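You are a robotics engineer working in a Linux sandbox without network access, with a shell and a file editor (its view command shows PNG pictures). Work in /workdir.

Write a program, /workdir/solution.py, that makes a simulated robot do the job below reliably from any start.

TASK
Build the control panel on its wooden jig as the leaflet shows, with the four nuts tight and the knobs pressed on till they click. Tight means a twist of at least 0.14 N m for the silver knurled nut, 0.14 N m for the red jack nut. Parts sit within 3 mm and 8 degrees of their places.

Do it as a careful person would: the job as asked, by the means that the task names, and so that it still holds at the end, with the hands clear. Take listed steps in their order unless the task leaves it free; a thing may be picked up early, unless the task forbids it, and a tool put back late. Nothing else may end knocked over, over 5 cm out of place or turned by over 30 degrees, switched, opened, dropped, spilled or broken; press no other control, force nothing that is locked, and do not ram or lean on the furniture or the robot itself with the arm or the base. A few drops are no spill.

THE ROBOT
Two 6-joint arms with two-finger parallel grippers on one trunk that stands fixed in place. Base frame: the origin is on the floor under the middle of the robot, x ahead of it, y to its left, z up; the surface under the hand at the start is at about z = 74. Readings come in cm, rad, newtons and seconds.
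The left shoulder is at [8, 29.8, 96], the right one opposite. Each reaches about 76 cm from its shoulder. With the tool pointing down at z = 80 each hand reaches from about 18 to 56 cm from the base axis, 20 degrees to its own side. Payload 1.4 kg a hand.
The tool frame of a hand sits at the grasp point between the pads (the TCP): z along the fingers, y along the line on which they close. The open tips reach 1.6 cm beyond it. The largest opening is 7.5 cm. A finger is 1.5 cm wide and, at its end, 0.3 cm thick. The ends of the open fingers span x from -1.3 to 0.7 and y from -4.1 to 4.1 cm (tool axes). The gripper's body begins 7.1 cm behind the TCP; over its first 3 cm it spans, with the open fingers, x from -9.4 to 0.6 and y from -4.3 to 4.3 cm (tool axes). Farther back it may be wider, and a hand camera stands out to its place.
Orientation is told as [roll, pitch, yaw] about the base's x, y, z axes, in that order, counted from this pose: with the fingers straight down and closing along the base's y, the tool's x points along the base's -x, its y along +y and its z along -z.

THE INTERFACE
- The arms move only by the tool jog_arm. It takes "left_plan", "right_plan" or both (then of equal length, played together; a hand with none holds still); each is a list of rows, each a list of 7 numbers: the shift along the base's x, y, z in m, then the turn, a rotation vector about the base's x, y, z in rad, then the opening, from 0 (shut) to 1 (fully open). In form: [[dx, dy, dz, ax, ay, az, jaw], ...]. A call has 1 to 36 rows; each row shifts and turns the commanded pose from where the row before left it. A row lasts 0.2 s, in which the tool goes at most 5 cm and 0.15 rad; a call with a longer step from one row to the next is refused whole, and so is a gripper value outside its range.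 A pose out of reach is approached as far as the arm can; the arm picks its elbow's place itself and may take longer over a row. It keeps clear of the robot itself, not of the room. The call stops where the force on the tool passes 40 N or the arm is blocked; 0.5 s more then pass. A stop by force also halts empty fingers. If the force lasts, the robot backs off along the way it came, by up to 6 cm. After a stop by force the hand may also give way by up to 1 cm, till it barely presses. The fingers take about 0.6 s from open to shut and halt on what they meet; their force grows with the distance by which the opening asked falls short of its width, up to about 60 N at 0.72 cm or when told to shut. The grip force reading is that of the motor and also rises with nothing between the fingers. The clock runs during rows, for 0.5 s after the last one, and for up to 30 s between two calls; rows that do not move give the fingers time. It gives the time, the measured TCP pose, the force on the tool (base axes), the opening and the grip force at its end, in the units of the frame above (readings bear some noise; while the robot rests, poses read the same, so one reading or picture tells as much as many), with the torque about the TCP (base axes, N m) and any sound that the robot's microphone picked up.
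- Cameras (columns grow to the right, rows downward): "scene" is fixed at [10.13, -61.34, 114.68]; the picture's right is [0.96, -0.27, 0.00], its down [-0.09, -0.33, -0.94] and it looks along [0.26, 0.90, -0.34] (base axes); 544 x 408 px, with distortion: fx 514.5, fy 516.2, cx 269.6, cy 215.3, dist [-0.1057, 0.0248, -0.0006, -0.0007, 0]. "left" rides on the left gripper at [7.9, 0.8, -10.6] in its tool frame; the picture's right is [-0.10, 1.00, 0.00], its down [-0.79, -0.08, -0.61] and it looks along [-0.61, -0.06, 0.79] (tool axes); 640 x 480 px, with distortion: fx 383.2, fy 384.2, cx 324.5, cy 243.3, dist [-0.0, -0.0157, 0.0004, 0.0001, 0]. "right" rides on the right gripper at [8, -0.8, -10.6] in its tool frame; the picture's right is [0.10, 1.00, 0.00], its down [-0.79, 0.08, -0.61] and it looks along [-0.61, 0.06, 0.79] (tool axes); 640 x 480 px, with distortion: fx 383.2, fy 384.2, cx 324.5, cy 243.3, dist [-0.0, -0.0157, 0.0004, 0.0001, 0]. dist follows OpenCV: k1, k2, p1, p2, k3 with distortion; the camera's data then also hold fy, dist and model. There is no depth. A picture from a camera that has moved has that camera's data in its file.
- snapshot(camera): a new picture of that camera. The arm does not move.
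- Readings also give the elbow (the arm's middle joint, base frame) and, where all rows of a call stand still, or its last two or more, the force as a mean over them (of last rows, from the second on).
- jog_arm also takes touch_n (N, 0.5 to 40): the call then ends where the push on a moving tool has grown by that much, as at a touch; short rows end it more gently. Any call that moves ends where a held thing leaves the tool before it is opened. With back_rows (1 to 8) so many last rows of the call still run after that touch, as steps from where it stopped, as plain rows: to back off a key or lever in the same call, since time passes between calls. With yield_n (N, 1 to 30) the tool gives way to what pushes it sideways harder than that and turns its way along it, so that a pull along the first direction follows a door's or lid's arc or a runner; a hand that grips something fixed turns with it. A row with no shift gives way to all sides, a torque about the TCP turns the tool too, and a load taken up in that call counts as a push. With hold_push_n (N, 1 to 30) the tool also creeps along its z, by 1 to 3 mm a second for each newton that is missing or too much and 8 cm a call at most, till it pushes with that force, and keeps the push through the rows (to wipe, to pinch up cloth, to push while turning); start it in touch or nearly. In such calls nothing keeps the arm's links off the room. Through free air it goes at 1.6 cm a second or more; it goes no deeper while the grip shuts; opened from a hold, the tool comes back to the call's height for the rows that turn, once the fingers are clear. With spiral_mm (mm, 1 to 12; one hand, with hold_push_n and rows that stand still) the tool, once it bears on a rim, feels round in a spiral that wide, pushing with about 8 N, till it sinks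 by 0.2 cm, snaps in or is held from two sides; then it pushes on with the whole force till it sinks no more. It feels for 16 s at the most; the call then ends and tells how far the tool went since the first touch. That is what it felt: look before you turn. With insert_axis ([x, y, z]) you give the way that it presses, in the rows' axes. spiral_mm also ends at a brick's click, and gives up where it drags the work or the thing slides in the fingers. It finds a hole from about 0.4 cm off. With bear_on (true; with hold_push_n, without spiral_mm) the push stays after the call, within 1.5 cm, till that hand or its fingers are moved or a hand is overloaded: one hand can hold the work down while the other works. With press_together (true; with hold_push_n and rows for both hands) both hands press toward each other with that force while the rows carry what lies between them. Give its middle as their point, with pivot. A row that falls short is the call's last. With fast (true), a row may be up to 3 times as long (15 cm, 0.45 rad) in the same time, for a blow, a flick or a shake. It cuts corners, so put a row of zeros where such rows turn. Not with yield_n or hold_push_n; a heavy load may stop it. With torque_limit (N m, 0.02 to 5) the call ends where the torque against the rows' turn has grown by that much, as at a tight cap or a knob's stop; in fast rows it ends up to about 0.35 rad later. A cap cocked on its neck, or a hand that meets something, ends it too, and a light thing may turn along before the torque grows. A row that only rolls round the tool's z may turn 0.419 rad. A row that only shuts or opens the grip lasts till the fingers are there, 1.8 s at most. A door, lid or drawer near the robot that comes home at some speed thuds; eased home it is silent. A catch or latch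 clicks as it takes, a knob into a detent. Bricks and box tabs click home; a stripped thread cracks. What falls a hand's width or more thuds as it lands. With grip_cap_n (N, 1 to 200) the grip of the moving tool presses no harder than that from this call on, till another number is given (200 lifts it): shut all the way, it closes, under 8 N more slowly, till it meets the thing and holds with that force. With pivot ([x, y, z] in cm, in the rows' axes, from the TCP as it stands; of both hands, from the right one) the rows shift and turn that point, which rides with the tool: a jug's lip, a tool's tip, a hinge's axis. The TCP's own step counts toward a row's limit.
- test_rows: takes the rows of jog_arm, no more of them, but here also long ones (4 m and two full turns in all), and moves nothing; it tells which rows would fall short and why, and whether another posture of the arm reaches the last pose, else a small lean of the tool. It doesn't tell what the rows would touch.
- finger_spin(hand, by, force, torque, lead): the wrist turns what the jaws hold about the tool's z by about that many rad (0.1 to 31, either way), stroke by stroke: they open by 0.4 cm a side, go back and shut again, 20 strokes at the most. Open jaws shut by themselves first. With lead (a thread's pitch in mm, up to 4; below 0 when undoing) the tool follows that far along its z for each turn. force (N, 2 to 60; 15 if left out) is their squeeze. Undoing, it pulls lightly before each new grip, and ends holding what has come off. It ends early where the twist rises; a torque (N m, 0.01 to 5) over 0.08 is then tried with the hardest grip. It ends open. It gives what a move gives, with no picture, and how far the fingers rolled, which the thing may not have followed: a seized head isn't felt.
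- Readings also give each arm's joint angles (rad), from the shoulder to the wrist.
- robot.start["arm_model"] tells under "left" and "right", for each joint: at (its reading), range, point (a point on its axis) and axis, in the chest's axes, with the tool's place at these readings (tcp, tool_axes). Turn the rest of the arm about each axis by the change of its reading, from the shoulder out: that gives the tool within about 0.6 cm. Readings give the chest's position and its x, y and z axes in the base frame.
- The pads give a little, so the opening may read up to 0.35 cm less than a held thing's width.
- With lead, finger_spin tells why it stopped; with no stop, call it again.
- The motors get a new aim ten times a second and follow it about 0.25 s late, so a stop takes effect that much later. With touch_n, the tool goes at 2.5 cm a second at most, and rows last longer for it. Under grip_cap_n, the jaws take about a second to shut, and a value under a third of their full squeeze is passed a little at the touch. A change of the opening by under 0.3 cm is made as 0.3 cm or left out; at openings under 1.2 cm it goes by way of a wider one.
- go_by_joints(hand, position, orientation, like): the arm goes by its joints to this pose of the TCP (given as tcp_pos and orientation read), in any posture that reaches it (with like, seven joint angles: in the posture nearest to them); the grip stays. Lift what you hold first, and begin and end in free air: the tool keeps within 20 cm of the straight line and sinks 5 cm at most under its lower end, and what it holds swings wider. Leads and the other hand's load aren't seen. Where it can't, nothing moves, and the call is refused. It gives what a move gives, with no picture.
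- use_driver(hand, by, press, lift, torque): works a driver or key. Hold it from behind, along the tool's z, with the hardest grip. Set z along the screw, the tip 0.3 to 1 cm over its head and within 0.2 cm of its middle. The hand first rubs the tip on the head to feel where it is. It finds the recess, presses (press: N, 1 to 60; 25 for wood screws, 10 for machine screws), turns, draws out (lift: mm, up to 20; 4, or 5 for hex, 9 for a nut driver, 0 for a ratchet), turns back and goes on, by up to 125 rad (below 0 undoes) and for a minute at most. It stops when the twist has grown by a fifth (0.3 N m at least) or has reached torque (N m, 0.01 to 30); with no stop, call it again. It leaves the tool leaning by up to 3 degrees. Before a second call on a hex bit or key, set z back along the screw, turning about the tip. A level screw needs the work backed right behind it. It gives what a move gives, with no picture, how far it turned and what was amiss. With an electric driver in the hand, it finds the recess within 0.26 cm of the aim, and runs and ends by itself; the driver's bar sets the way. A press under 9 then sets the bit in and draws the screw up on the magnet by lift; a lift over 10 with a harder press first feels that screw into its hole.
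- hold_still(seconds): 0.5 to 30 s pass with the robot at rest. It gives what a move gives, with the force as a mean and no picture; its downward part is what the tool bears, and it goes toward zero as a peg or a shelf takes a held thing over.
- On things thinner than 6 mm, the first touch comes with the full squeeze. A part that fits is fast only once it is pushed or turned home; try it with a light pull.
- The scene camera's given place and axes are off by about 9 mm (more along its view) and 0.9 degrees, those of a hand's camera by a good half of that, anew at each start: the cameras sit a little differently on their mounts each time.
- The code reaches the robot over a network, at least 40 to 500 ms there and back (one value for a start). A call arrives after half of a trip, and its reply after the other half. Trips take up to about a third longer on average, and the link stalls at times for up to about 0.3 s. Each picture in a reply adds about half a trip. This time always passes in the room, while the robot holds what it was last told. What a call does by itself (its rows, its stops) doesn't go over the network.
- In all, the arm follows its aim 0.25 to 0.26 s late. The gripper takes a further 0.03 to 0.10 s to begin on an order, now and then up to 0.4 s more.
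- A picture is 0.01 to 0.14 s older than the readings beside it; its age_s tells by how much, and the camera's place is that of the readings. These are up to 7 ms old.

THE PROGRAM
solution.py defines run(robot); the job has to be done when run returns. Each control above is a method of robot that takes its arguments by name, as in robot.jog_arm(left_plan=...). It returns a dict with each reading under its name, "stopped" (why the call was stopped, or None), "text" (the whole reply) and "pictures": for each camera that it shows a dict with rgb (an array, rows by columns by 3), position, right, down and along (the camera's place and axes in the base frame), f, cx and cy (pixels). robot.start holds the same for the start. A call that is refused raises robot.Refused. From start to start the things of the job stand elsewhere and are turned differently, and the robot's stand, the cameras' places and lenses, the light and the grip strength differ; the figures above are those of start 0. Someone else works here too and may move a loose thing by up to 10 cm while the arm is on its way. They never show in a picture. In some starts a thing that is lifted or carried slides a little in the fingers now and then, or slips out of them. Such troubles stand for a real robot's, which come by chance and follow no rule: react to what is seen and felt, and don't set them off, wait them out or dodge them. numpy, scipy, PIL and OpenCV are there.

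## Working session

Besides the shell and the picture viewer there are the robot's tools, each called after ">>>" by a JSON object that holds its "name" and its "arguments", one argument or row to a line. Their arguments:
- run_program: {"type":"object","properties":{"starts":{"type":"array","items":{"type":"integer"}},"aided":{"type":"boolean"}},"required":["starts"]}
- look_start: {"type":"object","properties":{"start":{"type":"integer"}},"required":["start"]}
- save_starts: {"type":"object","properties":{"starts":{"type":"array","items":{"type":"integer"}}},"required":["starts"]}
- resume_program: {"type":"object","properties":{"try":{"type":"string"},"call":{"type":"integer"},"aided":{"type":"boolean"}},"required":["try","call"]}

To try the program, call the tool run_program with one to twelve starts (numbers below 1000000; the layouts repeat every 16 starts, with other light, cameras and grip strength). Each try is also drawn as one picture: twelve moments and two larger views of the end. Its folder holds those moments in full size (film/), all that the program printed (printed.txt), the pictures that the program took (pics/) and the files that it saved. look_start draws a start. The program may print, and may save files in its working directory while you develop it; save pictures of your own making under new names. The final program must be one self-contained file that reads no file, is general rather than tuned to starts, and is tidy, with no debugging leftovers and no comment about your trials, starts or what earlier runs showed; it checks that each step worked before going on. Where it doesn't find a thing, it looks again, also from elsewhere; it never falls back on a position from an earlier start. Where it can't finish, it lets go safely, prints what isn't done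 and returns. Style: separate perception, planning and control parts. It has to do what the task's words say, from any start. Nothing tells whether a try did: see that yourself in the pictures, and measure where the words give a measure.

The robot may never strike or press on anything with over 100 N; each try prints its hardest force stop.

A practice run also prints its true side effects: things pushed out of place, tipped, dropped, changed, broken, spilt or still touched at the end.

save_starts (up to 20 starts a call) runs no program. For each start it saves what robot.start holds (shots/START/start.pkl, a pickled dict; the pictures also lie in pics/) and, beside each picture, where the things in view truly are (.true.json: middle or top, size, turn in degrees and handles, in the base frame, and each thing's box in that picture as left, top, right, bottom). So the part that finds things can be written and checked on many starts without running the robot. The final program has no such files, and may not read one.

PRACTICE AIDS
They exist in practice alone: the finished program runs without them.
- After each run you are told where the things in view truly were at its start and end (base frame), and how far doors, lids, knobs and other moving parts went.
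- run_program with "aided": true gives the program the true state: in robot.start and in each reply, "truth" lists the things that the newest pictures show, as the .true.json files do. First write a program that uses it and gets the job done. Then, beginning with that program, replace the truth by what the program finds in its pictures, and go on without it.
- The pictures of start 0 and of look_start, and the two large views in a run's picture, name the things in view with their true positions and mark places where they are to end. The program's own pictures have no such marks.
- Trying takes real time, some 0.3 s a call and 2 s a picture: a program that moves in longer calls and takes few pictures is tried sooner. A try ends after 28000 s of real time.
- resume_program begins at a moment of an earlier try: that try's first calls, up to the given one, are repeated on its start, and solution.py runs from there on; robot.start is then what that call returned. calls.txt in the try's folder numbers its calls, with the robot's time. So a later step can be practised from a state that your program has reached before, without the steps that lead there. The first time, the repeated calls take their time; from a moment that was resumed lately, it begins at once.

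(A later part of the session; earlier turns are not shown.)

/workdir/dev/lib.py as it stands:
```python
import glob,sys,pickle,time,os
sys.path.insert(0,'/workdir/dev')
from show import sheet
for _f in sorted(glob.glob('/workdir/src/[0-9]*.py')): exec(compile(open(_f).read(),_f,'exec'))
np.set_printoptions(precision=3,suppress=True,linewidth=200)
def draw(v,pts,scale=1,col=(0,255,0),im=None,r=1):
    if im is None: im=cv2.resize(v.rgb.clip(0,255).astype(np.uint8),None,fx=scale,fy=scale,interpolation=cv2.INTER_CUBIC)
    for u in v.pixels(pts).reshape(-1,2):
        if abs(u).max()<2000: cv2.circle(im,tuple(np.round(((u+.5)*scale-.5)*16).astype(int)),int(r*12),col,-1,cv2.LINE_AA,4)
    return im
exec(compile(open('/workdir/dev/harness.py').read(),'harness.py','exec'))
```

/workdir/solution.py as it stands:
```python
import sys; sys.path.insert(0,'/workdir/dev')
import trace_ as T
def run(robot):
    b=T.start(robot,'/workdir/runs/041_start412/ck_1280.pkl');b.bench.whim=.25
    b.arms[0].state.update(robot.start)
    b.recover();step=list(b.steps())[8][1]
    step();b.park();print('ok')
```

```bash
cd /workdir; cat src/70_arm.py src/80_skills.py
```

```text
# ======================================================================================
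# Control: one arm
# ======================================================================================

MOST_LAG = 0.03


class Mishap(Exception):
    """Something went otherwise than planned; the step may be tried again."""


class Dropped(Mishap):
    """The thing in the hand has slipped out."""


class OutOfReach(Mishap):
    """The arm has stopped short of its goal by itself."""


class Arm:
    """Moves one hand to true poses over the jig and takes its pictures."""

    def __init__(self, robot, side, state):
        self.robot, self.side, self.state = robot, side, state
        self.linkage = Linkage(side, state["chest position"])
        self.calibration = Calibration(self.linkage)
        self.jaw = FULL_OPENING
        self.play = np.zeros(3)
        self.drift = np.zeros(3)
        self.aim, self.lag = self.told, np.zeros(6)
        self.clicked = False

    def reading(self, name):
        return self.state[f"{self.side}_{name}"]

    @property
    def told(self):
        """The tool's pose as the robot tells it."""
        axes = Rotation.from_euler("xyz", self.reading("orientation")).as_matrix() @ np.diag([-1.0, 1, -1])
        return pose(axes, self.reading("tcp_pos"))

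    @property
    def q(self):
        return self.linkage.backward(self.told)

    @property
    def tool(self):
        return shift(*self.drift) @ self.calibration.forward(self.q, self.play)[0]

    @property
    def opening(self):
        return self.reading("opening")

    @property
    def force(self):
        return np.array(self.reading("contact_force"))

    def jog(self, joints, touching=False, **options):
        """Plays joint readings, one a row. Tells whether a limit that was asked for ended the move.

        The soft arm rests a little off its aim; that lag is allowed for.
        """
        before = self.q
        aims = self.linkage.forward(np.clip(np.atleast_2d(joints) + self.lag, JOINT_LOW + 0.003, JOINT_HIGH - 0.003))[0]
        aims = np.concatenate([in_steps(a, b, 4.5, 0.145) for a, b in zip([self.aim, *aims], aims)])
        stopped = False
        for first in range(0, len(aims), 36):
            stopped = stopped or self.send(aims[first:first + 36], **options)
        if not stopped and not touching:
            self.learn_lag(np.abs(self.q - before).max())
        return stopped

    def learn_lag(self, moved):
        """At rest in free air. A gap too wide for a lag means that the robot's aim is another one than thought."""
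        wanted, (low, high) = self.linkage.backward(self.aim), self.calibration.limits
        gap = untwist(inverse(self.told) @ self.aim)
        if ((wanted < low + 0.01) | (wanted > high - 0.01)).any():
            return
        if norm(gap[:3]) > 0.6 or norm(gap[3:]) > 0.03:
            self.aim, self.lag = self.told, np.zeros(6)
        else:
            self.lag += np.clip(moved / 0.3, 0.4, 0.8) * (np.clip(wanted - self.q, -MOST_LAG, MOST_LAG) - self.lag)

    def send(self, aims, **options):
        before, poses = self.q, np.concatenate([self.aim[None], aims])
        swings = Rotation.from_matrix(poses[1:, :3, :3] @ np.swapaxes(poses[:-1, :3, :3], 1, 2)).as_rotvec()
        rows = np.c_[np.diff(poses[:, :3, 3], axis=0) / 100, swings, np.full(len(aims), self.jaw / FULL_OPENING)]
        rows[np.abs(rows) < 1e-9] = 0
        try:
            reply = self.robot.jog_arm(**{f"{self.side}_plan": rows.tolist()}, **options)
        except self.robot.Refused as refusal:
            raise Mishap(f"the robot refused a move: {refusal}") from refusal
        self.state.clear()
        self.state.update(reply)
        self.play = np.clip(self.play + (self.q - before)[Calibration.LOOSE_JOINTS] / 0.002, -1, 1)
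        self.clicked |= any(line.startswith("heard") and ("snap" in line or "click" in line)
                            for line in reply["text"].splitlines())
        stopped, fell_short = reply["stopped"], "out of reach" in reply["text"]
        self.aim, self.lag = (self.told, np.zeros(6)) if stopped or fell_short else (aims[-1], self.lag)
        if stopped and "asked" not in stopped:
            raise (Dropped if "left the tool" in stopped else Mishap)(stopped)
        if fell_short and not is_at(self.aim, aims[-1], 1.0):
            raise OutOfReach(f"the {self.side} arm can't get where it should")
        return bool(stopped)

    def joints_for(self, tools):
        """Readings at which the tool has these poses, one after the other."""
        tools = shift(*-self.drift) @ tools
        way = np.diff(self.calibration.backward(tools, self.play), axis=0, prepend=self.q[None])
        play, plays = self.play, []
        for step in way[:, Calibration.LOOSE_JOINTS]:
            play = np.clip(play + step / 0.002, -1, 1)
            plays.append(play)
        return self.calibration.backward(tools, np.array(plays))

    def move(self, target, step=2.0, **options):
        """Goes straight to the target, so many cm a row."""
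        return self.jog(self.joints_for(in_steps(self.tool, target, step, 0.1)), **options)

    def settle(self, target, tolerance=0.05, tries=3):
        for _ in range(tries):
            if norm(self.tool[:3, 3] - target[:3, 3]) < tolerance:
                break
            self.move(target)

    def come_down(self, target, way_out, depth=0.0):
        """Ends a move at the target or so far below it, the last bit so gently that the tips may meet something."""
        near = shift(*0.6 * way_out / way_out[2]) @ target
        self.move(near, step=1.2)
        self.settle(near, 0.08, 2)
        self.move(shift(z=-depth) @ target, step=0.3, touching=True)

    def swing_to(self, joints):
        return self.jog(eased(self.linkage, self.q, joints))

    def set_jaw(self, opening, **options):
        self.jaw = opening
        self.send(self.aim[None], **options)

    def grip(self, width, force):
        """Shuts the fingers. Tells whether they hold something of this width; they may be slow to get there."""
        for _ in range(2):
            self.set_jaw(0, grip_cap_n=force)
            if abs(self.opening - width + 0.15) < 0.4:
                return True
        return False

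    def shoot(self):
        return self.robot.snapshot(camera=self.side)["pictures"][self.side]

    def snapshot(self):
        view = View(self.shoot())
        view.tool = self.tool
        view.eye = view.tool @ self.calibration.mount
        view.mask_fingers(self.calibration.mount, self.opening)
        return view

    def look(self, covers=()):
        """Takes a picture, and corrects the arm's calibration if the jig is in it."""
        view, known = self.snapshot(), len(self.calibration.sightings)
        covariance = track_jig(view, 1.0 if known < 6 else 0.3, covers, known < 6) if known else None
        if covariance is None and known < 6:
            covariance = find_jig(view)
        view.on_jig = covariance is not None
        if view.on_jig:
            self.calibration.learn(self.q, self.play, view.eye, covariance)
            self.drift = np.zeros(3)
            expected = self.tool
            gain = 0.05 ** 2 * inverse(0.05 ** 2 * np.eye(3) + covariance[:3, :3])
            self.drift = expected[:3, :3] @ gain @ (inverse(expected) @ view.tool)[:3, 3]
        return view


# ======================================================================================
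# Control: getting ready and looking around
# ======================================================================================

SURVEY = np.array([(x, y, TABLE) for row, y in enumerate((-20, -7, 6, 18)) for x in (-13, 0, 12)[::(-1) ** row]])


class Worker:
    """Both arms at the bench; one works while the other is parked."""

    def __init__(self, robot):
        state = dict(robot.start)
        self.arms = [Arm(robot, side, state) for side in ("left", "right")]
        self.bench = Bench()
        self.out = None

    @staticmethod
    def park_pose(arm):
        return pose(hand_turn(0), (27, -42 * arm.linkage.sense, 96))

    def park(self):
        arm = self.out
        if arm:
            self.go(arm, arm.calibration.stand @ self.park_pose(arm))
            self.out = None

    def go(self, arm, goal, spheres=None, but=()):
        if self.out is not arm:
            self.park()
            self.out = arm
        spheres = hand_spheres(arm.jaw) if spheres is None else spheres
        way = plan_way(self.bench, arm, goal, spheres, but)
        if way is None:
            raise Mishap("the hand has no free way")
        arm.drift = np.zeros(3)
        return arm.jog(way)

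    def look_from(self, arm, tool):
        """A picture from this pose, or from as near to it as the arm gets."""
        arm.jaw = FULL_OPENING
        with suppress(OutOfReach):
            self.go(arm, tool)
        return arm.look(self.bench.things())

    def find_jig_with(self, arm):
        """Learns how the camera sits on the hand, then looks for the jig."""
        def visit(x, y, tilt):
            place = (x, -y * arm.linkage.sense, 96) + 3 * self.bench.varied(np.zeros(3))
            arm.swing_to(arm.linkage.backward(pose(hand_turn(0, tilt), place)))

        arm.calibration, arm.jaw, shots = Calibration(arm.linkage), FULL_OPENING, []
        for spot in ((28, 22, 0), (26, 12, 0.05), (30, 4, 0.15)):
            visit(*spot)
            shots.append(arm.shoot())
        mount = find_mount(View(dict(shots[0], rgb=np.mean([shot["rgb"] for shot in shots], 0))), arm.linkage.mount)
        arm.calibration.set_mount(mount.values, mount.information)
        for spot in ((34, -4, 0.25), (27, -3, 0), (34, 9, 0.25), (27, 9, 0), (30, -10, 0.15), (30, 16, 0.15), (24, 3, 0)):
            if arm.look().on_jig:
                return
            visit(*spot)
        raise Mishap("the jig can't be found")

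    def calibrate(self, arm):
        """Looks at the jig from postures that differ as much as they can."""
        self.find_jig_with(arm)
        self.out, self.bench.shelf.frame = arm, arm.calibration.stand
        visited = [arm.q]
        for distance in (26, 22, 19, 22, 19, 22, 19, 19):
            tools = np.vstack([viewpoints(self.bench, arm, np.array([0, y, 0]), distance)[0] for y in (-3, 3)])
            gaps = norm((arm.calibration.backward(tools)[:, None] - visited) * [1, 1, 1, 1, 1.5, 0.4])
            if len(tools):
                self.look_from(arm, tools[gaps.min(1).argmax()])
                visited.append(arm.q)
        if len(arm.calibration.sightings) < 5:
            raise Mishap("the jig was seen too seldom")

    def get_ready(self):
        for arm in self.arms:
            arm.swing_to(arm.linkage.backward(self.park_pose(arm)))
        self.out = None
        for arm in self.arms:
            self.park()
            self.calibrate(arm)

    def best_viewpoint(self, target, distance, variety, shunned=()):
        """The arm and the pose from which a place is best seen, not from the shunned eyes; from farther off if need be."""
        best = np.inf, None, None
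        for farther, arm in product((0, 3, 6), self.arms):
            if best[0] > farther / 3 + 1.0 + variety / 2 or not farther:
                tools, costs = viewpoints(self.bench, arm, target, distance + farther)
                costs += farther / 3 + 0.15 * (arm is not self.out) + variety * self.bench.chance.random(len(costs))
                sides = unit((tools @ arm.linkage.mount)[:, :3, 3] - target)
                costs += sum(1.2 * np.exp(-(norm(sides - unit(eye - target)) / 0.4) ** 2) for eye in shunned)
                best = min([best] + [(cost, arm, tool) for cost, tool in zip(costs, tools)], key=lambda one: one[0])
        return best[1:]

    def views_around(self, place, distances=(19, 19, 21)):
        """Pictures of a place, one after the other, each from another side."""
        eyes = []
        for distance in distances:
            arm, tool = self.best_viewpoint(place, distance, 0.4, eyes)
            if arm:
                view = self.look_from(arm, tool)
                eyes.append(view.eye[:3, 3])
                yield view

    def look_over(self, targets, distance, variety=0.0):
        """Pictures of these places, taken with as few changes of arm as may be."""
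        plans = [self.best_viewpoint(target, distance, variety) for target in targets]
        plans = sorted((plan for plan in plans if plan[0]), key=lambda plan: plan[0] is not self.out)
        return [self.look_from(arm, tool) for arm, tool in plans]
```

```bash
cd /workdir; cat src/85_handling.py src/90_job.py
```

```text
# ======================================================================================
# Control: taking things and putting them down
# ======================================================================================

GRIP_FORCES = {VOLUME: 25, TONE: 25, JACK: 25, PLATE: 30, SILVER_NUT: 30, RED_NUT: 30, KNOB: 45}
SURE, LIKELY = 0.55, 0.33  # the share of its edges that a thing has to show
CLEAR_OF_ALL = 5.5


class Handler(Worker):
    """Carries one thing at a time: `load` is that thing and `held` its pose in the tool's frame."""

    def __init__(self, robot):
        super().__init__(robot)
        self.load = self.held = self.wide = None
        self.last_touch, self.in_vain = np.zeros(3), []

    def covers(self, but=()):
        return [thing for thing in self.bench.things(but) if thing.kind is not NEIGHBOURS]

    def survey(self):
        """Finds the loose things anew; after a mishap from other places than before, and the fallen ones too."""
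        bench, change = self.bench, min(self.bench.whim, 1.0)
        known, views = [] if bench.surveyed else bench.loose, []

        def search(new_views, heights):
            views.extend(new_views)
            bench.loose = list(known)
            plate = find_plate(views, self.covers() + [bench.shelf], heights) if PLATE in bench.missing() else None
            bench.loose += [plate] if plate else []
            bench.loose += search_table(views, self.covers() + [bench.shelf])

        search(self.look_over(SURVEY + change * bench.chance.uniform(-3, 3, 3) * [1, 1, 0], 25 - 2 * change, change), NEAR_TABLE)
        if bench.missing():
            search(self.look_over(blind_spots(bench, views, self.covers(bench.loose) + [bench.shelf]), 21, change), NEAR_TABLE)
        if bench.missing() and change:
            places = [np.r_[self.last_touch[:2], -1.0], np.array([0, 5.0, 0]), np.array([0, -5.0, 0])]
            search([view for place in places for view in self.views_around(place, (21, 21, 21))], ANY_HEIGHT)
            for kind in bench.missing():
                bench.loose += self.hunt(kind, views) if kind is not PLATE else []
        bench.unseen, bench.surveyed = [], True

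    def hunt(self, kind, views):
        """Looks closely at the places where a fallen part may be. Gives a list with the part, if it is found."""
        covers, found = self.covers() + [self.bench.shelf], []
        for place in stray_spots(kind, views, covers, self.last_touch, self.in_vain):
            views.extend(self.views_around(place))
            found.append(measure_stray(kind, place, views, covers))
            if found[-1][0] > 1.5:
                break
            self.in_vain.append(place)
        _, part = max(found, key=lambda one: one[0], default=(0, None))
        return [part] if part else []

    def look_again(self, thing, view):
        """Measures a thing from close by. Tells whether it is there, and whether all is as it was known."""
        fit = measure_again(thing, view, self.covers([thing]))
        if fit.share() < (LIKELY if thing.is_stray else SURE):
            return False, False
        moved = norm(fit.frame[:3, 3] - thing.place)
        thing.frame = fit.frame if thing.is_stray else settled(thing.kind, fit.frame)
        newcomers = search_table([view], self.covers() + [self.bench.shelf])
        self.bench.loose += newcomers
        return True, moved < 0.6 and not newcomers

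    def approach(self, thing, plan):
        """Brings the open hand above the thing; False if the plan has to be made anew."""
        def go_above():
            plan.arm.jaw = plan.grips.opening
            self.go(plan.arm, shift(*plan.way_out) @ thing.frame @ plan.grip)

        go_above()
        there, as_known = self.look_again(thing, plan.arm.look(self.covers()))
        if not there:
            for view in self.look_over([thing.place], 19, self.bench.whim):
                there, as_known = self.look_again(thing, view)
            if not there:
                raise Mishap(f"the {thing.kind.name} is no longer where it was")
            go_above()
        return as_known

    def take_hold(self, thing, plan):
        """Grips the thing; False if the plan has to be made anew."""
        arm, grips = plan.arm, plan.grips
        if not self.approach(thing, plan):
            return False
        self.wide, self.last_touch = grips.opening, thing.place
        for depth in grips.depths:
            arm.come_down(thing.frame @ plan.grip, plan.way_out, depth)
            held = inverse(arm.tool) @ thing.frame
            held[1, 3] = inverse(plan.grip)[1, 3]
            if arm.grip(grips.width, GRIP_FORCES[thing.kind]):
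                self.bench.loose.remove(thing)
                self.load, self.held = thing, held
                return True
            arm.set_jaw(self.wide)
        raise Mishap(f"the fingers missed the {thing.kind.name}")

    def pick(self, thing, plan):
        """Takes the thing up; False if the plan has to be made anew."""
        if not self.take_hold(thing, plan):
            return False
        self.out.move(shift(*plan.way_out) @ thing.frame @ plan.grip, step=1.0)
        self.look_at_load()
        return True

    def sees_load(self):
        """Measures how the load sits in the fingers. Tells whether that worked."""
        arm, kind = self.out, self.load.kind
        if arm.opening < 0.5:
            raise Dropped(f"the {kind.name} has left the fingers")
        view = arm.look(self.covers() + [Thing(kind, arm.tool @ self.held)])
        fit = measure_held(kind, self.held, view, self.covers())
        if fit.share() > 0.42:
            self.held = inverse(view.tool) @ fit.frame
        return fit.share() > 0.3

    def look_at_load(self):
        if not self.sees_load():
            raise Mishap(f"the {self.load.kind.name} doesn't sit in the fingers as it should")

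    def carry_to(self, frame):
        arm = self.out
        spheres = np.vstack([hand_spheres(arm.opening), thing_spheres(self.load.kind, self.held)])
        self.go(arm, frame @ inverse(self.held), spheres)

    def move_load(self, frame, step=0.3):
        self.out.move(frame @ inverse(self.held), step=step, touching=True)

    def height_over(self, frame):
        return (self.out.tool @ self.held)[2, 3] - frame[2, 3]

    def release(self, frame):
        """Leaves the load at this pose and draws back."""
        arm, thing = self.out, self.load
        thing.frame, self.load, self.last_touch = frame, None, frame[:3, 3]
        self.bench.loose.append(thing)
        arm.set_jaw(self.wide)
        arm.move(shift(z=3) @ arm.tool, step=1.0)
        return thing

    def put_down(self, frame):
        self.carry_to(shift(z=2) @ frame)
        self.sees_load()
        self.out.come_down(raised(frame @ inverse(self.held), hand_spheres(self.wide), TABLE), UP, 0.08)
        return self.release(frame)

    def set_right(self, part):
        """Takes up a stray part and stands it on the table, or as nearly so as one grip allows."""
        plan = plan_rescue(self.bench, self.arms, part)
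        if not plan:
            raise Mishap(f"the fallen {part.kind.name} can't be reached")
        if self.take_hold(part, plan):
            self.put_away()
            place = carry(part.frame, part.kind.middle)
            _, found = measure_stray(part.kind, place, list(self.views_around(place)), self.covers([part]), part.frame[:3, 2])
            if not found:
                raise Mishap(f"the {part.kind.name} has rolled away")
            part.frame = found.frame

    def fetch(self, kind, goal, touched):
        """Takes up a thing of this kind in a grip that suits the goal. Gives the goal, turned as suits the grip."""
        bench, relays = self.bench, 0
        for _ in range(12):
            if not bench.surveyed:
                self.survey()
            things = [thing for thing in bench.loose if thing.kind is kind and not thing.is_stray]
            strays = [thing for thing in bench.loose if thing.is_stray
                      and (thing.kind is kind or bench.jig.distance(thing.place[None])[0] < 3)]
            if strays:
                self.set_right(strays[0])
                continue
            if not things:
                raise Mishap(f"no {kind.name} is to be seen")
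            thing, plan = plan_fetch(bench, self.arms, things, goal, touched, fussy=relays < 2)
            if not plan:
                raise Mishap(f"the {kind.name} can't be reached")
            if self.pick(thing, plan):
                if plan.final:
                    return plan.goal
                self.put_down(plan.goal)
                relays += 1
        raise Mishap(f"the {kind.name} can't be taken")

    def put_away(self):
        """Lifts the hand clear and puts down what it holds."""
        arm = self.out
        over_jig = self.bench.jig.distance(arm.tool[None, :3, 3] * [1, 1, 0])[0] < 3
        with suppress(OutOfReach):
            arm.move(raised(arm.tool, hand_spheres(arm.opening), CLEAR_OF_ALL if over_jig else TRAVEL_HEIGHT), step=1.0)
        if self.load:
            frame = plan_put_down(self.bench, arm, self.load.kind, self.held, self.wide)
            if frame is None:
                raise Mishap(f"there is no room to put the {self.load.kind.name} down")
            self.put_down(frame)

    def recover(self):
        """Frees the hand after a mishap. Nothing on the table is sure any more."""
        arm = self.out
        if arm:
            if not self.load and arm.jaw == 0:
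                arm.set_jaw(min(max(self.wide, arm.opening + 0.8), FULL_OPENING))
            self.put_away()
        self.bench.forget()


# ======================================================================================
# Control: the job
# ======================================================================================

PLATE_SEAT = upright((POCKETS[0, 0], 0, 1.0))
NUT_SEATS = upright(POCKETS * [1, 1, 0] + UP)
NUT_STARTS = {SILVER_NUT: 0.6, RED_NUT: 0.45}  # above the seat, where the thread takes
KNOB_SEATS = upright(POCKETS[:3] * [1, 1, 0] + 1.95 * UP)
INTO_POCKET = ((0.15, 0.04), (0.22, 0.08), (0.15, 0.3), (0.32, 0.04), (0.25, 0.3))
OVER_SHAFTS = ((0.15, 0.01), (0.25, 0.02), (0.35, 0.03), (0.45, 0.02))
OVER_BUSHES = ((0.1, 0.01), (0.16, 0.02), (0.22, 0.01), (0.3, 0.03))
OVER_SHAFT = ((0.18, 0.04), (0.28, 0.04), (0.38, 0.04), (0.48, 0.04))
TWIST, THREAD_PITCH = 0.26, 0.1
FIRM_PUSH = 28
ATTEMPTS = 9


class Builder(Handler):
    """The leaflet's steps."""

    def near(self, place):
        """The fitted things that the tips may come close to when working at this place."""
        return [thing for thing in self.bench.fitted if thing.kind is PLATE or norm(thing.place[:2] - place[:2]) < 1]

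    def hover(self, frame):
        """Holds the load at this pose, measured anew."""
        self.out.move(shift(z=0.3) @ frame @ inverse(self.held), step=1.0)
        self.look_at_load()
        self.out.move(frame @ inverse(self.held))
        self.out.settle(frame @ inverse(self.held), 0.04, 3)

    def feel_round(self, frame, radius, rock):
        """Rubs the load round this pose, twice, rocking it about its axis."""
        part = np.arange(1, 19) / 18
        sway = radius * np.sqrt(np.abs(np.sin(np.pi * part)))
        way = frame @ upright(np.c_[sway * np.cos(4 * np.pi * part), sway * np.sin(4 * np.pi * part), 0 * part],
                              rock * np.sin((6 if rock < 0.1 else 2) * np.pi * part))
        self.out.jog(self.out.joints_for(way @ inverse(self.held)), touching=True)

    def work_in(self, goal, rim, searches):
        """Lowers the load past a rim so high above the goal. Each search is a radius and a rocking angle."""
        def sinks():
            self.move_load(shift(z=rim - 0.7) @ goal, 0.25)
            return self.height_over(goal) < rim - 0.38

        for radius, rock in searches:
            self.hover(shift(z=rim + 0.22) @ goal)
            if sinks():
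                return
            self.move_load(shift(z=rim - 0.2) @ goal)
            self.feel_round(shift(z=rim - 0.2) @ goal, radius, rock)
            if sinks():
                return
        raise Mishap(f"the {self.load.kind.name} doesn't go in")

    def see_at(self, kind, seat, view, heights):
        """The pose of a thing of this kind if the view shows it at or above the seat, else None."""
        covers = [thing for thing in self.covers() if thing.kind is not kind or norm(thing.place - seat[:3, 3]) > 1.5]
        fit = measure_seated(kind, seat, view, covers, heights)
        return fit.frame if fit.share() > SURE else None

    def left_at(self, kind, seat, heights):
        """The thing that an earlier attempt has left at or above this seat, if there is one."""
        if self.bench.whim:
            frames = [self.see_at(kind, seat, view, heights) for view in self.views_around(seat[:3, 3])]
            frames = [frame for frame in frames if frame is not None]
            if len(frames) >= 2:
                self.bench.loose, self.bench.unseen = [Thing(kind, frames[0])], []
                return self.bench.loose[0]
        return None

    def accept(self, thing, seat, tolerance=0.2):
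        """Counts the thing as fitted once it is seen to be at its seat."""
        for view in chain([self.out.look(self.covers())], self.views_around(seat[:3, 3], (17, 19, 21))):
            frame = self.see_at(thing.kind, seat, view, (0, 0.3))
            if frame is not None and is_at(frame, seat, tolerance):
                self.bench.loose.remove(thing)
                self.bench.fitted.append(thing)
                thing.frame = seat
                return
        raise Mishap(f"the {thing.kind.name} isn't at its place")

    def seat_part(self, kind, k):
        seat = upright(POCKETS[k])
        part = self.left_at(kind, seat, (0, 0.3, 0.6))
        if not part or not is_at(part.frame, seat):
            self.fetch(kind, seat, [self.bench.jig])
            self.carry_to(shift(z=2.4) @ seat)
            self.work_in(seat, POCKET_DEPTH, INTO_POCKET)
            part = self.release(seat)
        self.accept(part, seat)

    def lay_plate(self):
        plate = self.left_at(PLATE, PLATE_SEAT, (0, 0.3, 0.6))
        if not plate or not is_at(plate.frame, PLATE_SEAT):
            self.fetch(PLATE, PLATE_SEAT, [self.bench.jig])
            self.carry_to(shift(z=3.6) @ PLATE_SEAT)
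            self.work_in(PLATE_SEAT, 2.2, OVER_SHAFTS)
            self.work_in(PLATE_SEAT, 0.62, OVER_BUSHES)
            plate = self.release(PLATE_SEAT)
        self.accept(plate, PLATE_SEAT)

    def stroke(self, grip, start, length, sink=0.0, step=0.13, **options):
        """Turns the hand clockwise about a nut's axis. Gives how far it got and whether the twist stopped it."""
        arm, part = self.out, np.linspace(0, 1, int(abs(length) / step) + 2)[1:]
        way = start @ upright(np.outer(-sink * part, UP), -length * part) @ grip
        stopped = arm.jog(arm.joints_for(way), touching=True, **options)
        turned = -heading(inverse(start) @ arm.tool @ inverse(grip))
        return length / 2 + wrap(turned - length / 2), stopped

    def start_nut(self, kind, k):
        """Sets a nut on its thread and gives it a first turn."""
        start = shift(z=NUT_STARTS[kind]) @ NUT_SEATS[k]
        goal = self.fetch(kind, start, self.near(POCKETS[k]))
        self.carry_to(shift(z=2.6) @ goal)
        if kind is SILVER_NUT:
            self.work_in(goal, SHAFT_TOP - goal[2, 3], OVER_SHAFT)
        self.hover(shift(z=0.35) @ goal)
        try:
            self.move_load(shift(z=-0.2) @ goal, 0.2)
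            self.stroke(inverse(self.held), shift(z=-0.2) @ goal, 1.3, torque_limit=TWIST)
        finally:
            nut = self.release(start)
        return nut

    def tighten(self, nut, k):
        """Turns a nut down, stroke by stroke, till the twist stops two strokes in a row early. Tells whether it did."""
        seat = NUT_SEATS[k]
        plan = plan_strokes(self.bench, self.arms, nut.kind, seat, self.near(POCKETS[k]) + [nut])
        if not plan:
            raise Mishap("the nut can't be reached")
        arm, grip, length = plan
        arm.jaw = self.wide = nut.kind.width + 1.0
        self.go(arm, shift(z=2.5) @ seat @ grip)
        arm.look(self.covers())
        start, allowed = shift(z=0.1) @ seat, 2 * np.pi * (NUT_STARTS[nut.kind] / THREAD_PITCH + 4)
        arm.come_down(start @ grip, UP)
        early_stops, stopped = 0, False
        while early_stops < 2 and allowed > 0:
            if not arm.grip(nut.kind.width, 45):
                raise Mishap("the nut isn't on its thread")
            turned, stopped = self.stroke(grip, start, min(length, 1.2) if stopped else length, sink=0.1,
                                          step=0.06 if stopped else 0.13, torque_limit=TWIST)
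            early_stops = early_stops + 1 if stopped and turned < 0.6 else 0
            allowed -= max(turned, 0.5)
            arm.set_jaw(self.wide)
            self.stroke(grip, start @ upright((0, 0, 0), -turned), -turned)
            arm.settle(start @ grip, 0.1, 2)
        arm.move(shift(z=2.5) @ start @ grip, step=1.0)
        return early_stops >= 2

    def fit_nut(self, kind, k):
        """A nut that only spins is upside down; as a stray, it gets turned over before the next one is fetched."""
        nut = self.left_at(kind, NUT_SEATS[k], (0, 0.3, 0.6)) or self.start_nut(kind, k)
        if not self.tighten(nut, k):
            nut.frame = turned_over(kind, NUT_SEATS[k])
            nut = self.start_nut(kind, k)
            if not self.tighten(nut, k):
                raise Mishap("the nut doesn't get tight")
        self.accept(nut, NUT_SEATS[k])

    def push_home(self, goal):
        """Pushes the knob in the hand down till it clicks or the push is firm, and lets go of it."""
        arm = self.out
        try:
            for depth in np.arange(0.3, 2.6, 0.25):
                if arm.clicked or arm.force[2] > FIRM_PUSH:
                    break
                self.move_load(shift(z=-depth) @ goal)
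            self.move_load(goal)
        finally:
            knob = self.release(goal)
        return knob

    def press_again(self, knob, k):
        """Gives a firm push to a knob that is on its shaft already."""
        plan = plan_transfer(self.bench, self.arms, knob, knob.frame, part_grips(KNOB), knob.frame, self.near(POCKETS[k]))
        if not plan or not self.take_hold(knob, plan):
            raise Mishap("the knob on the shaft can't be gripped")
        self.out.clicked = False
        return self.push_home(KNOB_SEATS[k])

    def press_knob(self, k):
        knob = self.left_at(KNOB, KNOB_SEATS[k], (0, 0.35, 0.7, 1.05))
        if knob:
            knob = self.press_again(knob, k)
        else:
            goal = self.fetch(KNOB, KNOB_SEATS[k], self.near(POCKETS[k]))
            self.carry_to(shift(z=2.4) @ goal)
            self.out.clicked = False
            self.work_in(goal, SHAFT_TOP - goal[2, 3], OVER_SHAFT)
            knob = self.push_home(goal)
            if not self.out.clicked:
                raise Mishap("the knob didn't click")
        self.accept(knob, KNOB_SEATS[k], 0.3)

    def steps(self):
        yield "finding the jig", self.get_ready
        for k, kind in enumerate((VOLUME, VOLUME, TONE, JACK)):
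            yield f"{kind.name} in pocket {k + 1}", partial(self.seat_part, kind, k)
        yield "plate", self.lay_plate
        for k, kind in enumerate((SILVER_NUT, SILVER_NUT, SILVER_NUT, RED_NUT)):
            yield f"{kind.name} at hole {k + 1}", partial(self.fit_nut, kind, k)
        for k in range(3):
            yield f"knob on shaft {k + 1}", partial(self.press_knob, k)

    def persist(self, step):
        """Does a step, anew and a little differently after each mishap. Tells whether it was done."""
        for attempt in range(ATTEMPTS):
            self.bench.whim = 0.25 * attempt
            try:
                if attempt:
                    self.recover()
                step()
                return True
            except Mishap as mishap:
                print(f"Mishap: {mishap}")
                if isinstance(mishap, Dropped):
                    self.load, self.last_touch = None, self.out.tool[:3, 3]
        return False

    def withdraw(self):
        self.recover()
        self.park()


def run(robot):
    builder = Builder(robot)
    undone = list(builder.steps())
    while undone and builder.persist(undone[0][1]):
        undone.pop(0)
    builder.persist(builder.withdraw if undone else builder.park)
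    print("Not done: " + ", ".join(name for name, _ in undone) if undone else "The control panel is built.")
```

```bash
cd /workdir; cp dev/sol_dev.py solution.py; cat solution.py; cat dev/trace_.py; cat dev/rep.py; cat dev/rec.sh; ls v | tail -30; ls pics | head
```

```text
import sys; sys.path.insert(0,'/workdir/dev')
import trace_ as T
def run(robot): T.main(robot)
# development only: wraps the program with a log (log.txt), pictures of fits and checkpoints
from lib import *
import lib,functools,traceback
LOG=[None];R=[None];B=[None]
def log(*a):
    if LOG[0] is None: LOG[0]=open('log.txt','a',buffering=1)
    print(f'[{R[0].n}]',*a,file=LOG[0])
def f2(x,n=2): return '('+' '.join(f'{v:.{n}f}' for v in np.ravel(x))+')'
def six(T): d=untwist(T);return f2(d[:3])+f2(np.degrees(d[3:]),0)
class Spy2(Spy):
    def __getattr__(s,name):
        if name.startswith('__'): raise AttributeError(name)
        f=getattr(s.r,name)
        def call(**k):
            x=f(**k);s.n+=1
            if x.get('truth') is not None: s.truth=x['truth']
            if name=='jog_arm':
                side='left' if 'left_plan' in k else 'right'
                pickle.dump((s.n,side,np.array(k[side+'_plan']),{a:b for a,b in k.items() if 'plan' not in a},{a:b for a,b in x.items() if a.startswith(side)},x.get('stopped'),'out of reach' in x['text']),open('moves.pkl','ab'))
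            if x.get('stopped'): log('STOP',x['stopped'][:110])
            extra=[l for l in x.get('text','').split('\n') if l and not re.match(r'((left|right)_(tcp_pos|orientation|contact_force|wrist_torque|opening|finger_force|joint angles|elbow|mean force):|(left|right) joints allow|time|chest|truth|stopped|stops so far)',l)]
            if extra and name!='snapshot': log('TEXT',' | '.join(extra)[:200])
            return x
        return call
def true_near(kind,place):
    if not R[0].truth: return ''
    T=[t for t in truth_things(R[0].truth,jig_of(layout())) if t.kind is kind]
    if not T: return ''
    t=min(T,key=lambda t:norm(t.place-place));return t
def err(kind,frame):
    t=true_near(kind,frame[:3,3])
    return '' if not t else 'err'+f2(frame[:3,3]-t.place,1)+(f'{deg(wrap(heading(frame)-heading(t.frame))):.0f}' if kind.has_tab or kind is PLATE else '')
def shot(tag,kind,view,fit):
    p=carry(fit.frame,part_edges(kind,fit.frame,view.eye[:3,3]).points);n=f'{R[0].n:04}{tag}'
    c=np.clip(view.pixels(fit.frame[None,:3,3]+[0,0,.7])[0],(110,90),(530,390)).astype(int)
    t=true_near(kind,fit.frame[:3,3]);pickle.dump(dict(view=pack(view),kind=kind,frame=fit.frame,true=t and t.frame,held=B[0].held,covers=B[0].covers()),open(n+'.pkl','wb'))
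    if kind is PLATE: sv(n,view,p,scale=1)
    else: sv(n,view,p,crop=(c[0]-105,c[1]-80,c[0]+105,c[1]+80),scale=3)
def after(cls,name,fn):
    old=getattr(cls,name)
    def new(*a,**k):
        r=old(*a,**k);fn(r,*a,**k);return r
    setattr(cls,name,new)
def before(cls,name,fn):
    old=getattr(cls,name)
    def new(*a,**k):
        fn(*a,**k);return old(*a,**k)
    setattr(cls,name,new)
def st(a): return f'F{f2(a.force,0)} M{a.reading("wrist_torque")[2]:.2f} o{a.opening:.2f}'
def pl(p,th):
    T=th.frame@p.grip;return f"{p.arm.side} cost {p.cost:.1f} yaw {deg(np.arctan2(-T[0,1],T[1,1])):.0f} tilt {np.degrees(np.arcsin(-T[2,0])):.0f} out{f2(p.way_out,1)}"
def install():
    after(lib,'measure_again',lambda f,th,v,c:(log(' again',f'{f.share():.2f}',f2(f.values[:3]),'jig',int(v.on_jig),err(th.kind,f.frame)),shot('a',th.kind,v,f)))
    after(lib,'measure_held',lambda f,k,h,v,c:(log(' held',f'{f.share():.2f}/{f.share(TAB_EDGE):.2f}',six(inverse(v.tool@h)@f.frame),'jig',int(v.on_jig),f2(B[0].out.drift),err(k,f.frame)),shot('h',k,v,f)))
    after(lib,'measure_seated',lambda f,k,s,v,c,h=0:(log(' seated',f'{f.share():.2f}',six(inverse(s)@f.frame),'jig',int(v.on_jig),err(k,f.frame)),shot('s',k,v,f)))
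    before(Handler,'take_hold',lambda s,th,p:log('pick' if p.final else 'relay',th.kind.name,f2(th.place,1),pl(p,th)))
    after(Arm,'come_down',lambda r,a,T,*w:log(' down',f2((a.tool-T)[:3,3]),st(a)))
    after(Arm,'set_jaw',lambda r,a,o,**k:o==0 and (k.get('grip_cap_n')!=45 or not 1.5<a.opening<2.15) and log(' shut',st(a)))
    after(Handler,'move_load',lambda r,s,T,*a:log('  load',f'z{T[2,3]:.2f}',six(inverse(upright(T[:3,3]))@s.out.tool@s.held@upright((0,0,0),-heading(T))),st(s.out)))
    before(Builder,'feel_round',lambda s,T,r,k:log('  round',r,k))
    after(Builder,'stroke',lambda r,s,g,T,l,*a,**k:l>0 and log('  stroke',f'{r[0]:.2f}/{l:.2f}',st(s.out)))
    after(lib,'plan_strokes',lambda r,*a:log('strokes',r and (r[0].side,deg(np.arcsin(-r[1][2,0])),round(r[2],1))))
    after(Handler,'survey',lambda r,s:log('survey',*[t.kind.name[:3]+f2(t.place[:2],0)+('!' if t.is_stray else '') for t in s.bench.loose],'missing',*[k.name[:3] for k in s.bench.missing()]))
    def true_stray(kind,place):
        T=[t for t in R[0].truth or [] if NAME.get(t['name']) is kind]
        if not T: return ''
        at=lambda t:np.array(t['centre'])-np.r_[jig_of(layout()),76.5]
        t=min(T,key=lambda t:norm(at(t)-place));return f"true{f2(at(t),1)}t{t['tilt']}"
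    def stray(r,kind,place,views,covers,top=None):
        ev,p=r;log(' stray',kind.name[:3],f2(place,1),f'ev {ev:.1f}',p and f2(carry(p.frame,kind.middle),1)+f't{deg(lean(p.frame)):.0f}',true_stray(kind,place))
        near=clearest(views,place[None],covers,5)
        pickle.dump(dict(views=[pack(v) for v in near],kind=kind,place=place,covers=covers,true=true_stray(kind,place)),open(f'{R[0].n:04}x.pkl','wb'))
    after(lib,'measure_stray',stray)
    after(lib,'plan_put_down',lambda r,b,a,k,h,o:log(' put down',r is not None and f2(r[:3,3],1)+f'lean {deg(lean(r)):.0f} tilt {deg(lean(r@inverse(h)@pose(np.diag([-1,1,-1])))):.0f}'))
    before(Mishap,'__init__',lambda s,*a:log('MISHAP',*a))
    def check(s,step):
        log('STEP',len(s.bench.fitted),f'cpu {time.process_time():.0f}');pickle.dump(s,open(f'ck_{R[0].n}.pkl','wb'))
    before(Builder,'persist',check)
def start(robot,ck=None):
    R[0]=Spy2(robot);install();pickle.dump({a:b for a,b in robot.start.items() if a not in ('pictures','truth')},open('moves.pkl','wb'))
    if ck:
        b=pickle.load(open(ck,'rb'));R[0].n=int(re.search(r'ck_(\d+)',ck).group(1))
        for a in b.arms: a.robot=R[0];a.clicked=False
        b.bench.whim=0
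    else: b=Builder(R[0])
    B[0]=b;return b
def main(robot,ck=None,upto=13):
    b=start(robot,ck);undone=list(b.steps())[len(b.bench.fitted)+1 if ck else 0:upto]
    try:
        while undone and b.persist(undone[0][1]): undone.pop(0)
        b.persist(b.withdraw if undone else b.park);print('FAILED '+undone[0][0] if undone else 'done',R[0].n)
    except Exception as e: print('CRASH',undone[0][0] if undone else '',repr(e));log(traceback.format_exc())
# compact report of a batch of runs: python rep.py 023
import sys,glob,re
for d in sorted(glob.glob(f'/workdir/runs/{sys.argv[1]}_*'),key=lambda d:int(d.split('start')[1])):
    try: L=open(d+'/log.txt').read().split('\n')
    except Exception: print(d.split('_')[-1],open(d+'/printed.txt').read()[-600:].replace('\n',' | '));continue
    n=int(d.split('start')[1]);P=[l for l in open(d+'/printed.txt').read().split('\n') if l and not l.startswith('Mishap')]
    step=0;ev=[];rounds={};lo={}
    for l in L:
        if ' STEP ' in l: step=int(l.split()[2])
        if 'MISHAP' in l: ev.append(f's{step}'+l.replace(' MISHAP','')[:75])
        if ' relay ' in l: ev.append(f's{step}R')
        if ' round ' in l: rounds[step]=rounds.get(step,0)+1
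        m=re.search(r'(again|held|seated) (\d\.\d\d)',l)
        if m: lo[m[1][0]]=min(lo.get(m[1][0],(9,)),(float(m[2]),l.split(']')[0][1:]))
    print(n,f'L{n%16}',P[-1][:70] if P else '','rounds',rounds,'low',' '.join(f'{k}{v[0]}@{v[1]}' for k,v in lo.items()),'|',' '.join(ev))
#!/bin/sh
# the recovery-related lines of a batch
for d in /workdir/runs/$1*; do echo "== ${d##*/}"; grep -E "LET GO|MISHAP|stray|put down|survey.*(!|missing .)|Traceback|Error" $d/log.txt | grep -v "MISHAP let go" | sed -E 's/survey( [a-z]{3}\([^)]*\)( |$))*/survey /; s/ [a-z]{3}\([-0-9]+ [-0-9]+\)( |$)/ /g; s/ [a-z]{3}\([-0-9]+ [-0-9]+\)( |$)/ /g;s/[a-z]{3}\([-0-9]+ [-0-9]+\) //g' | cut -c1-120; done
a.png
b.png
m_left0.png
m_left1.png
m_right0.png
m_right1.png
m_scene0.png
m_scene1.png
```

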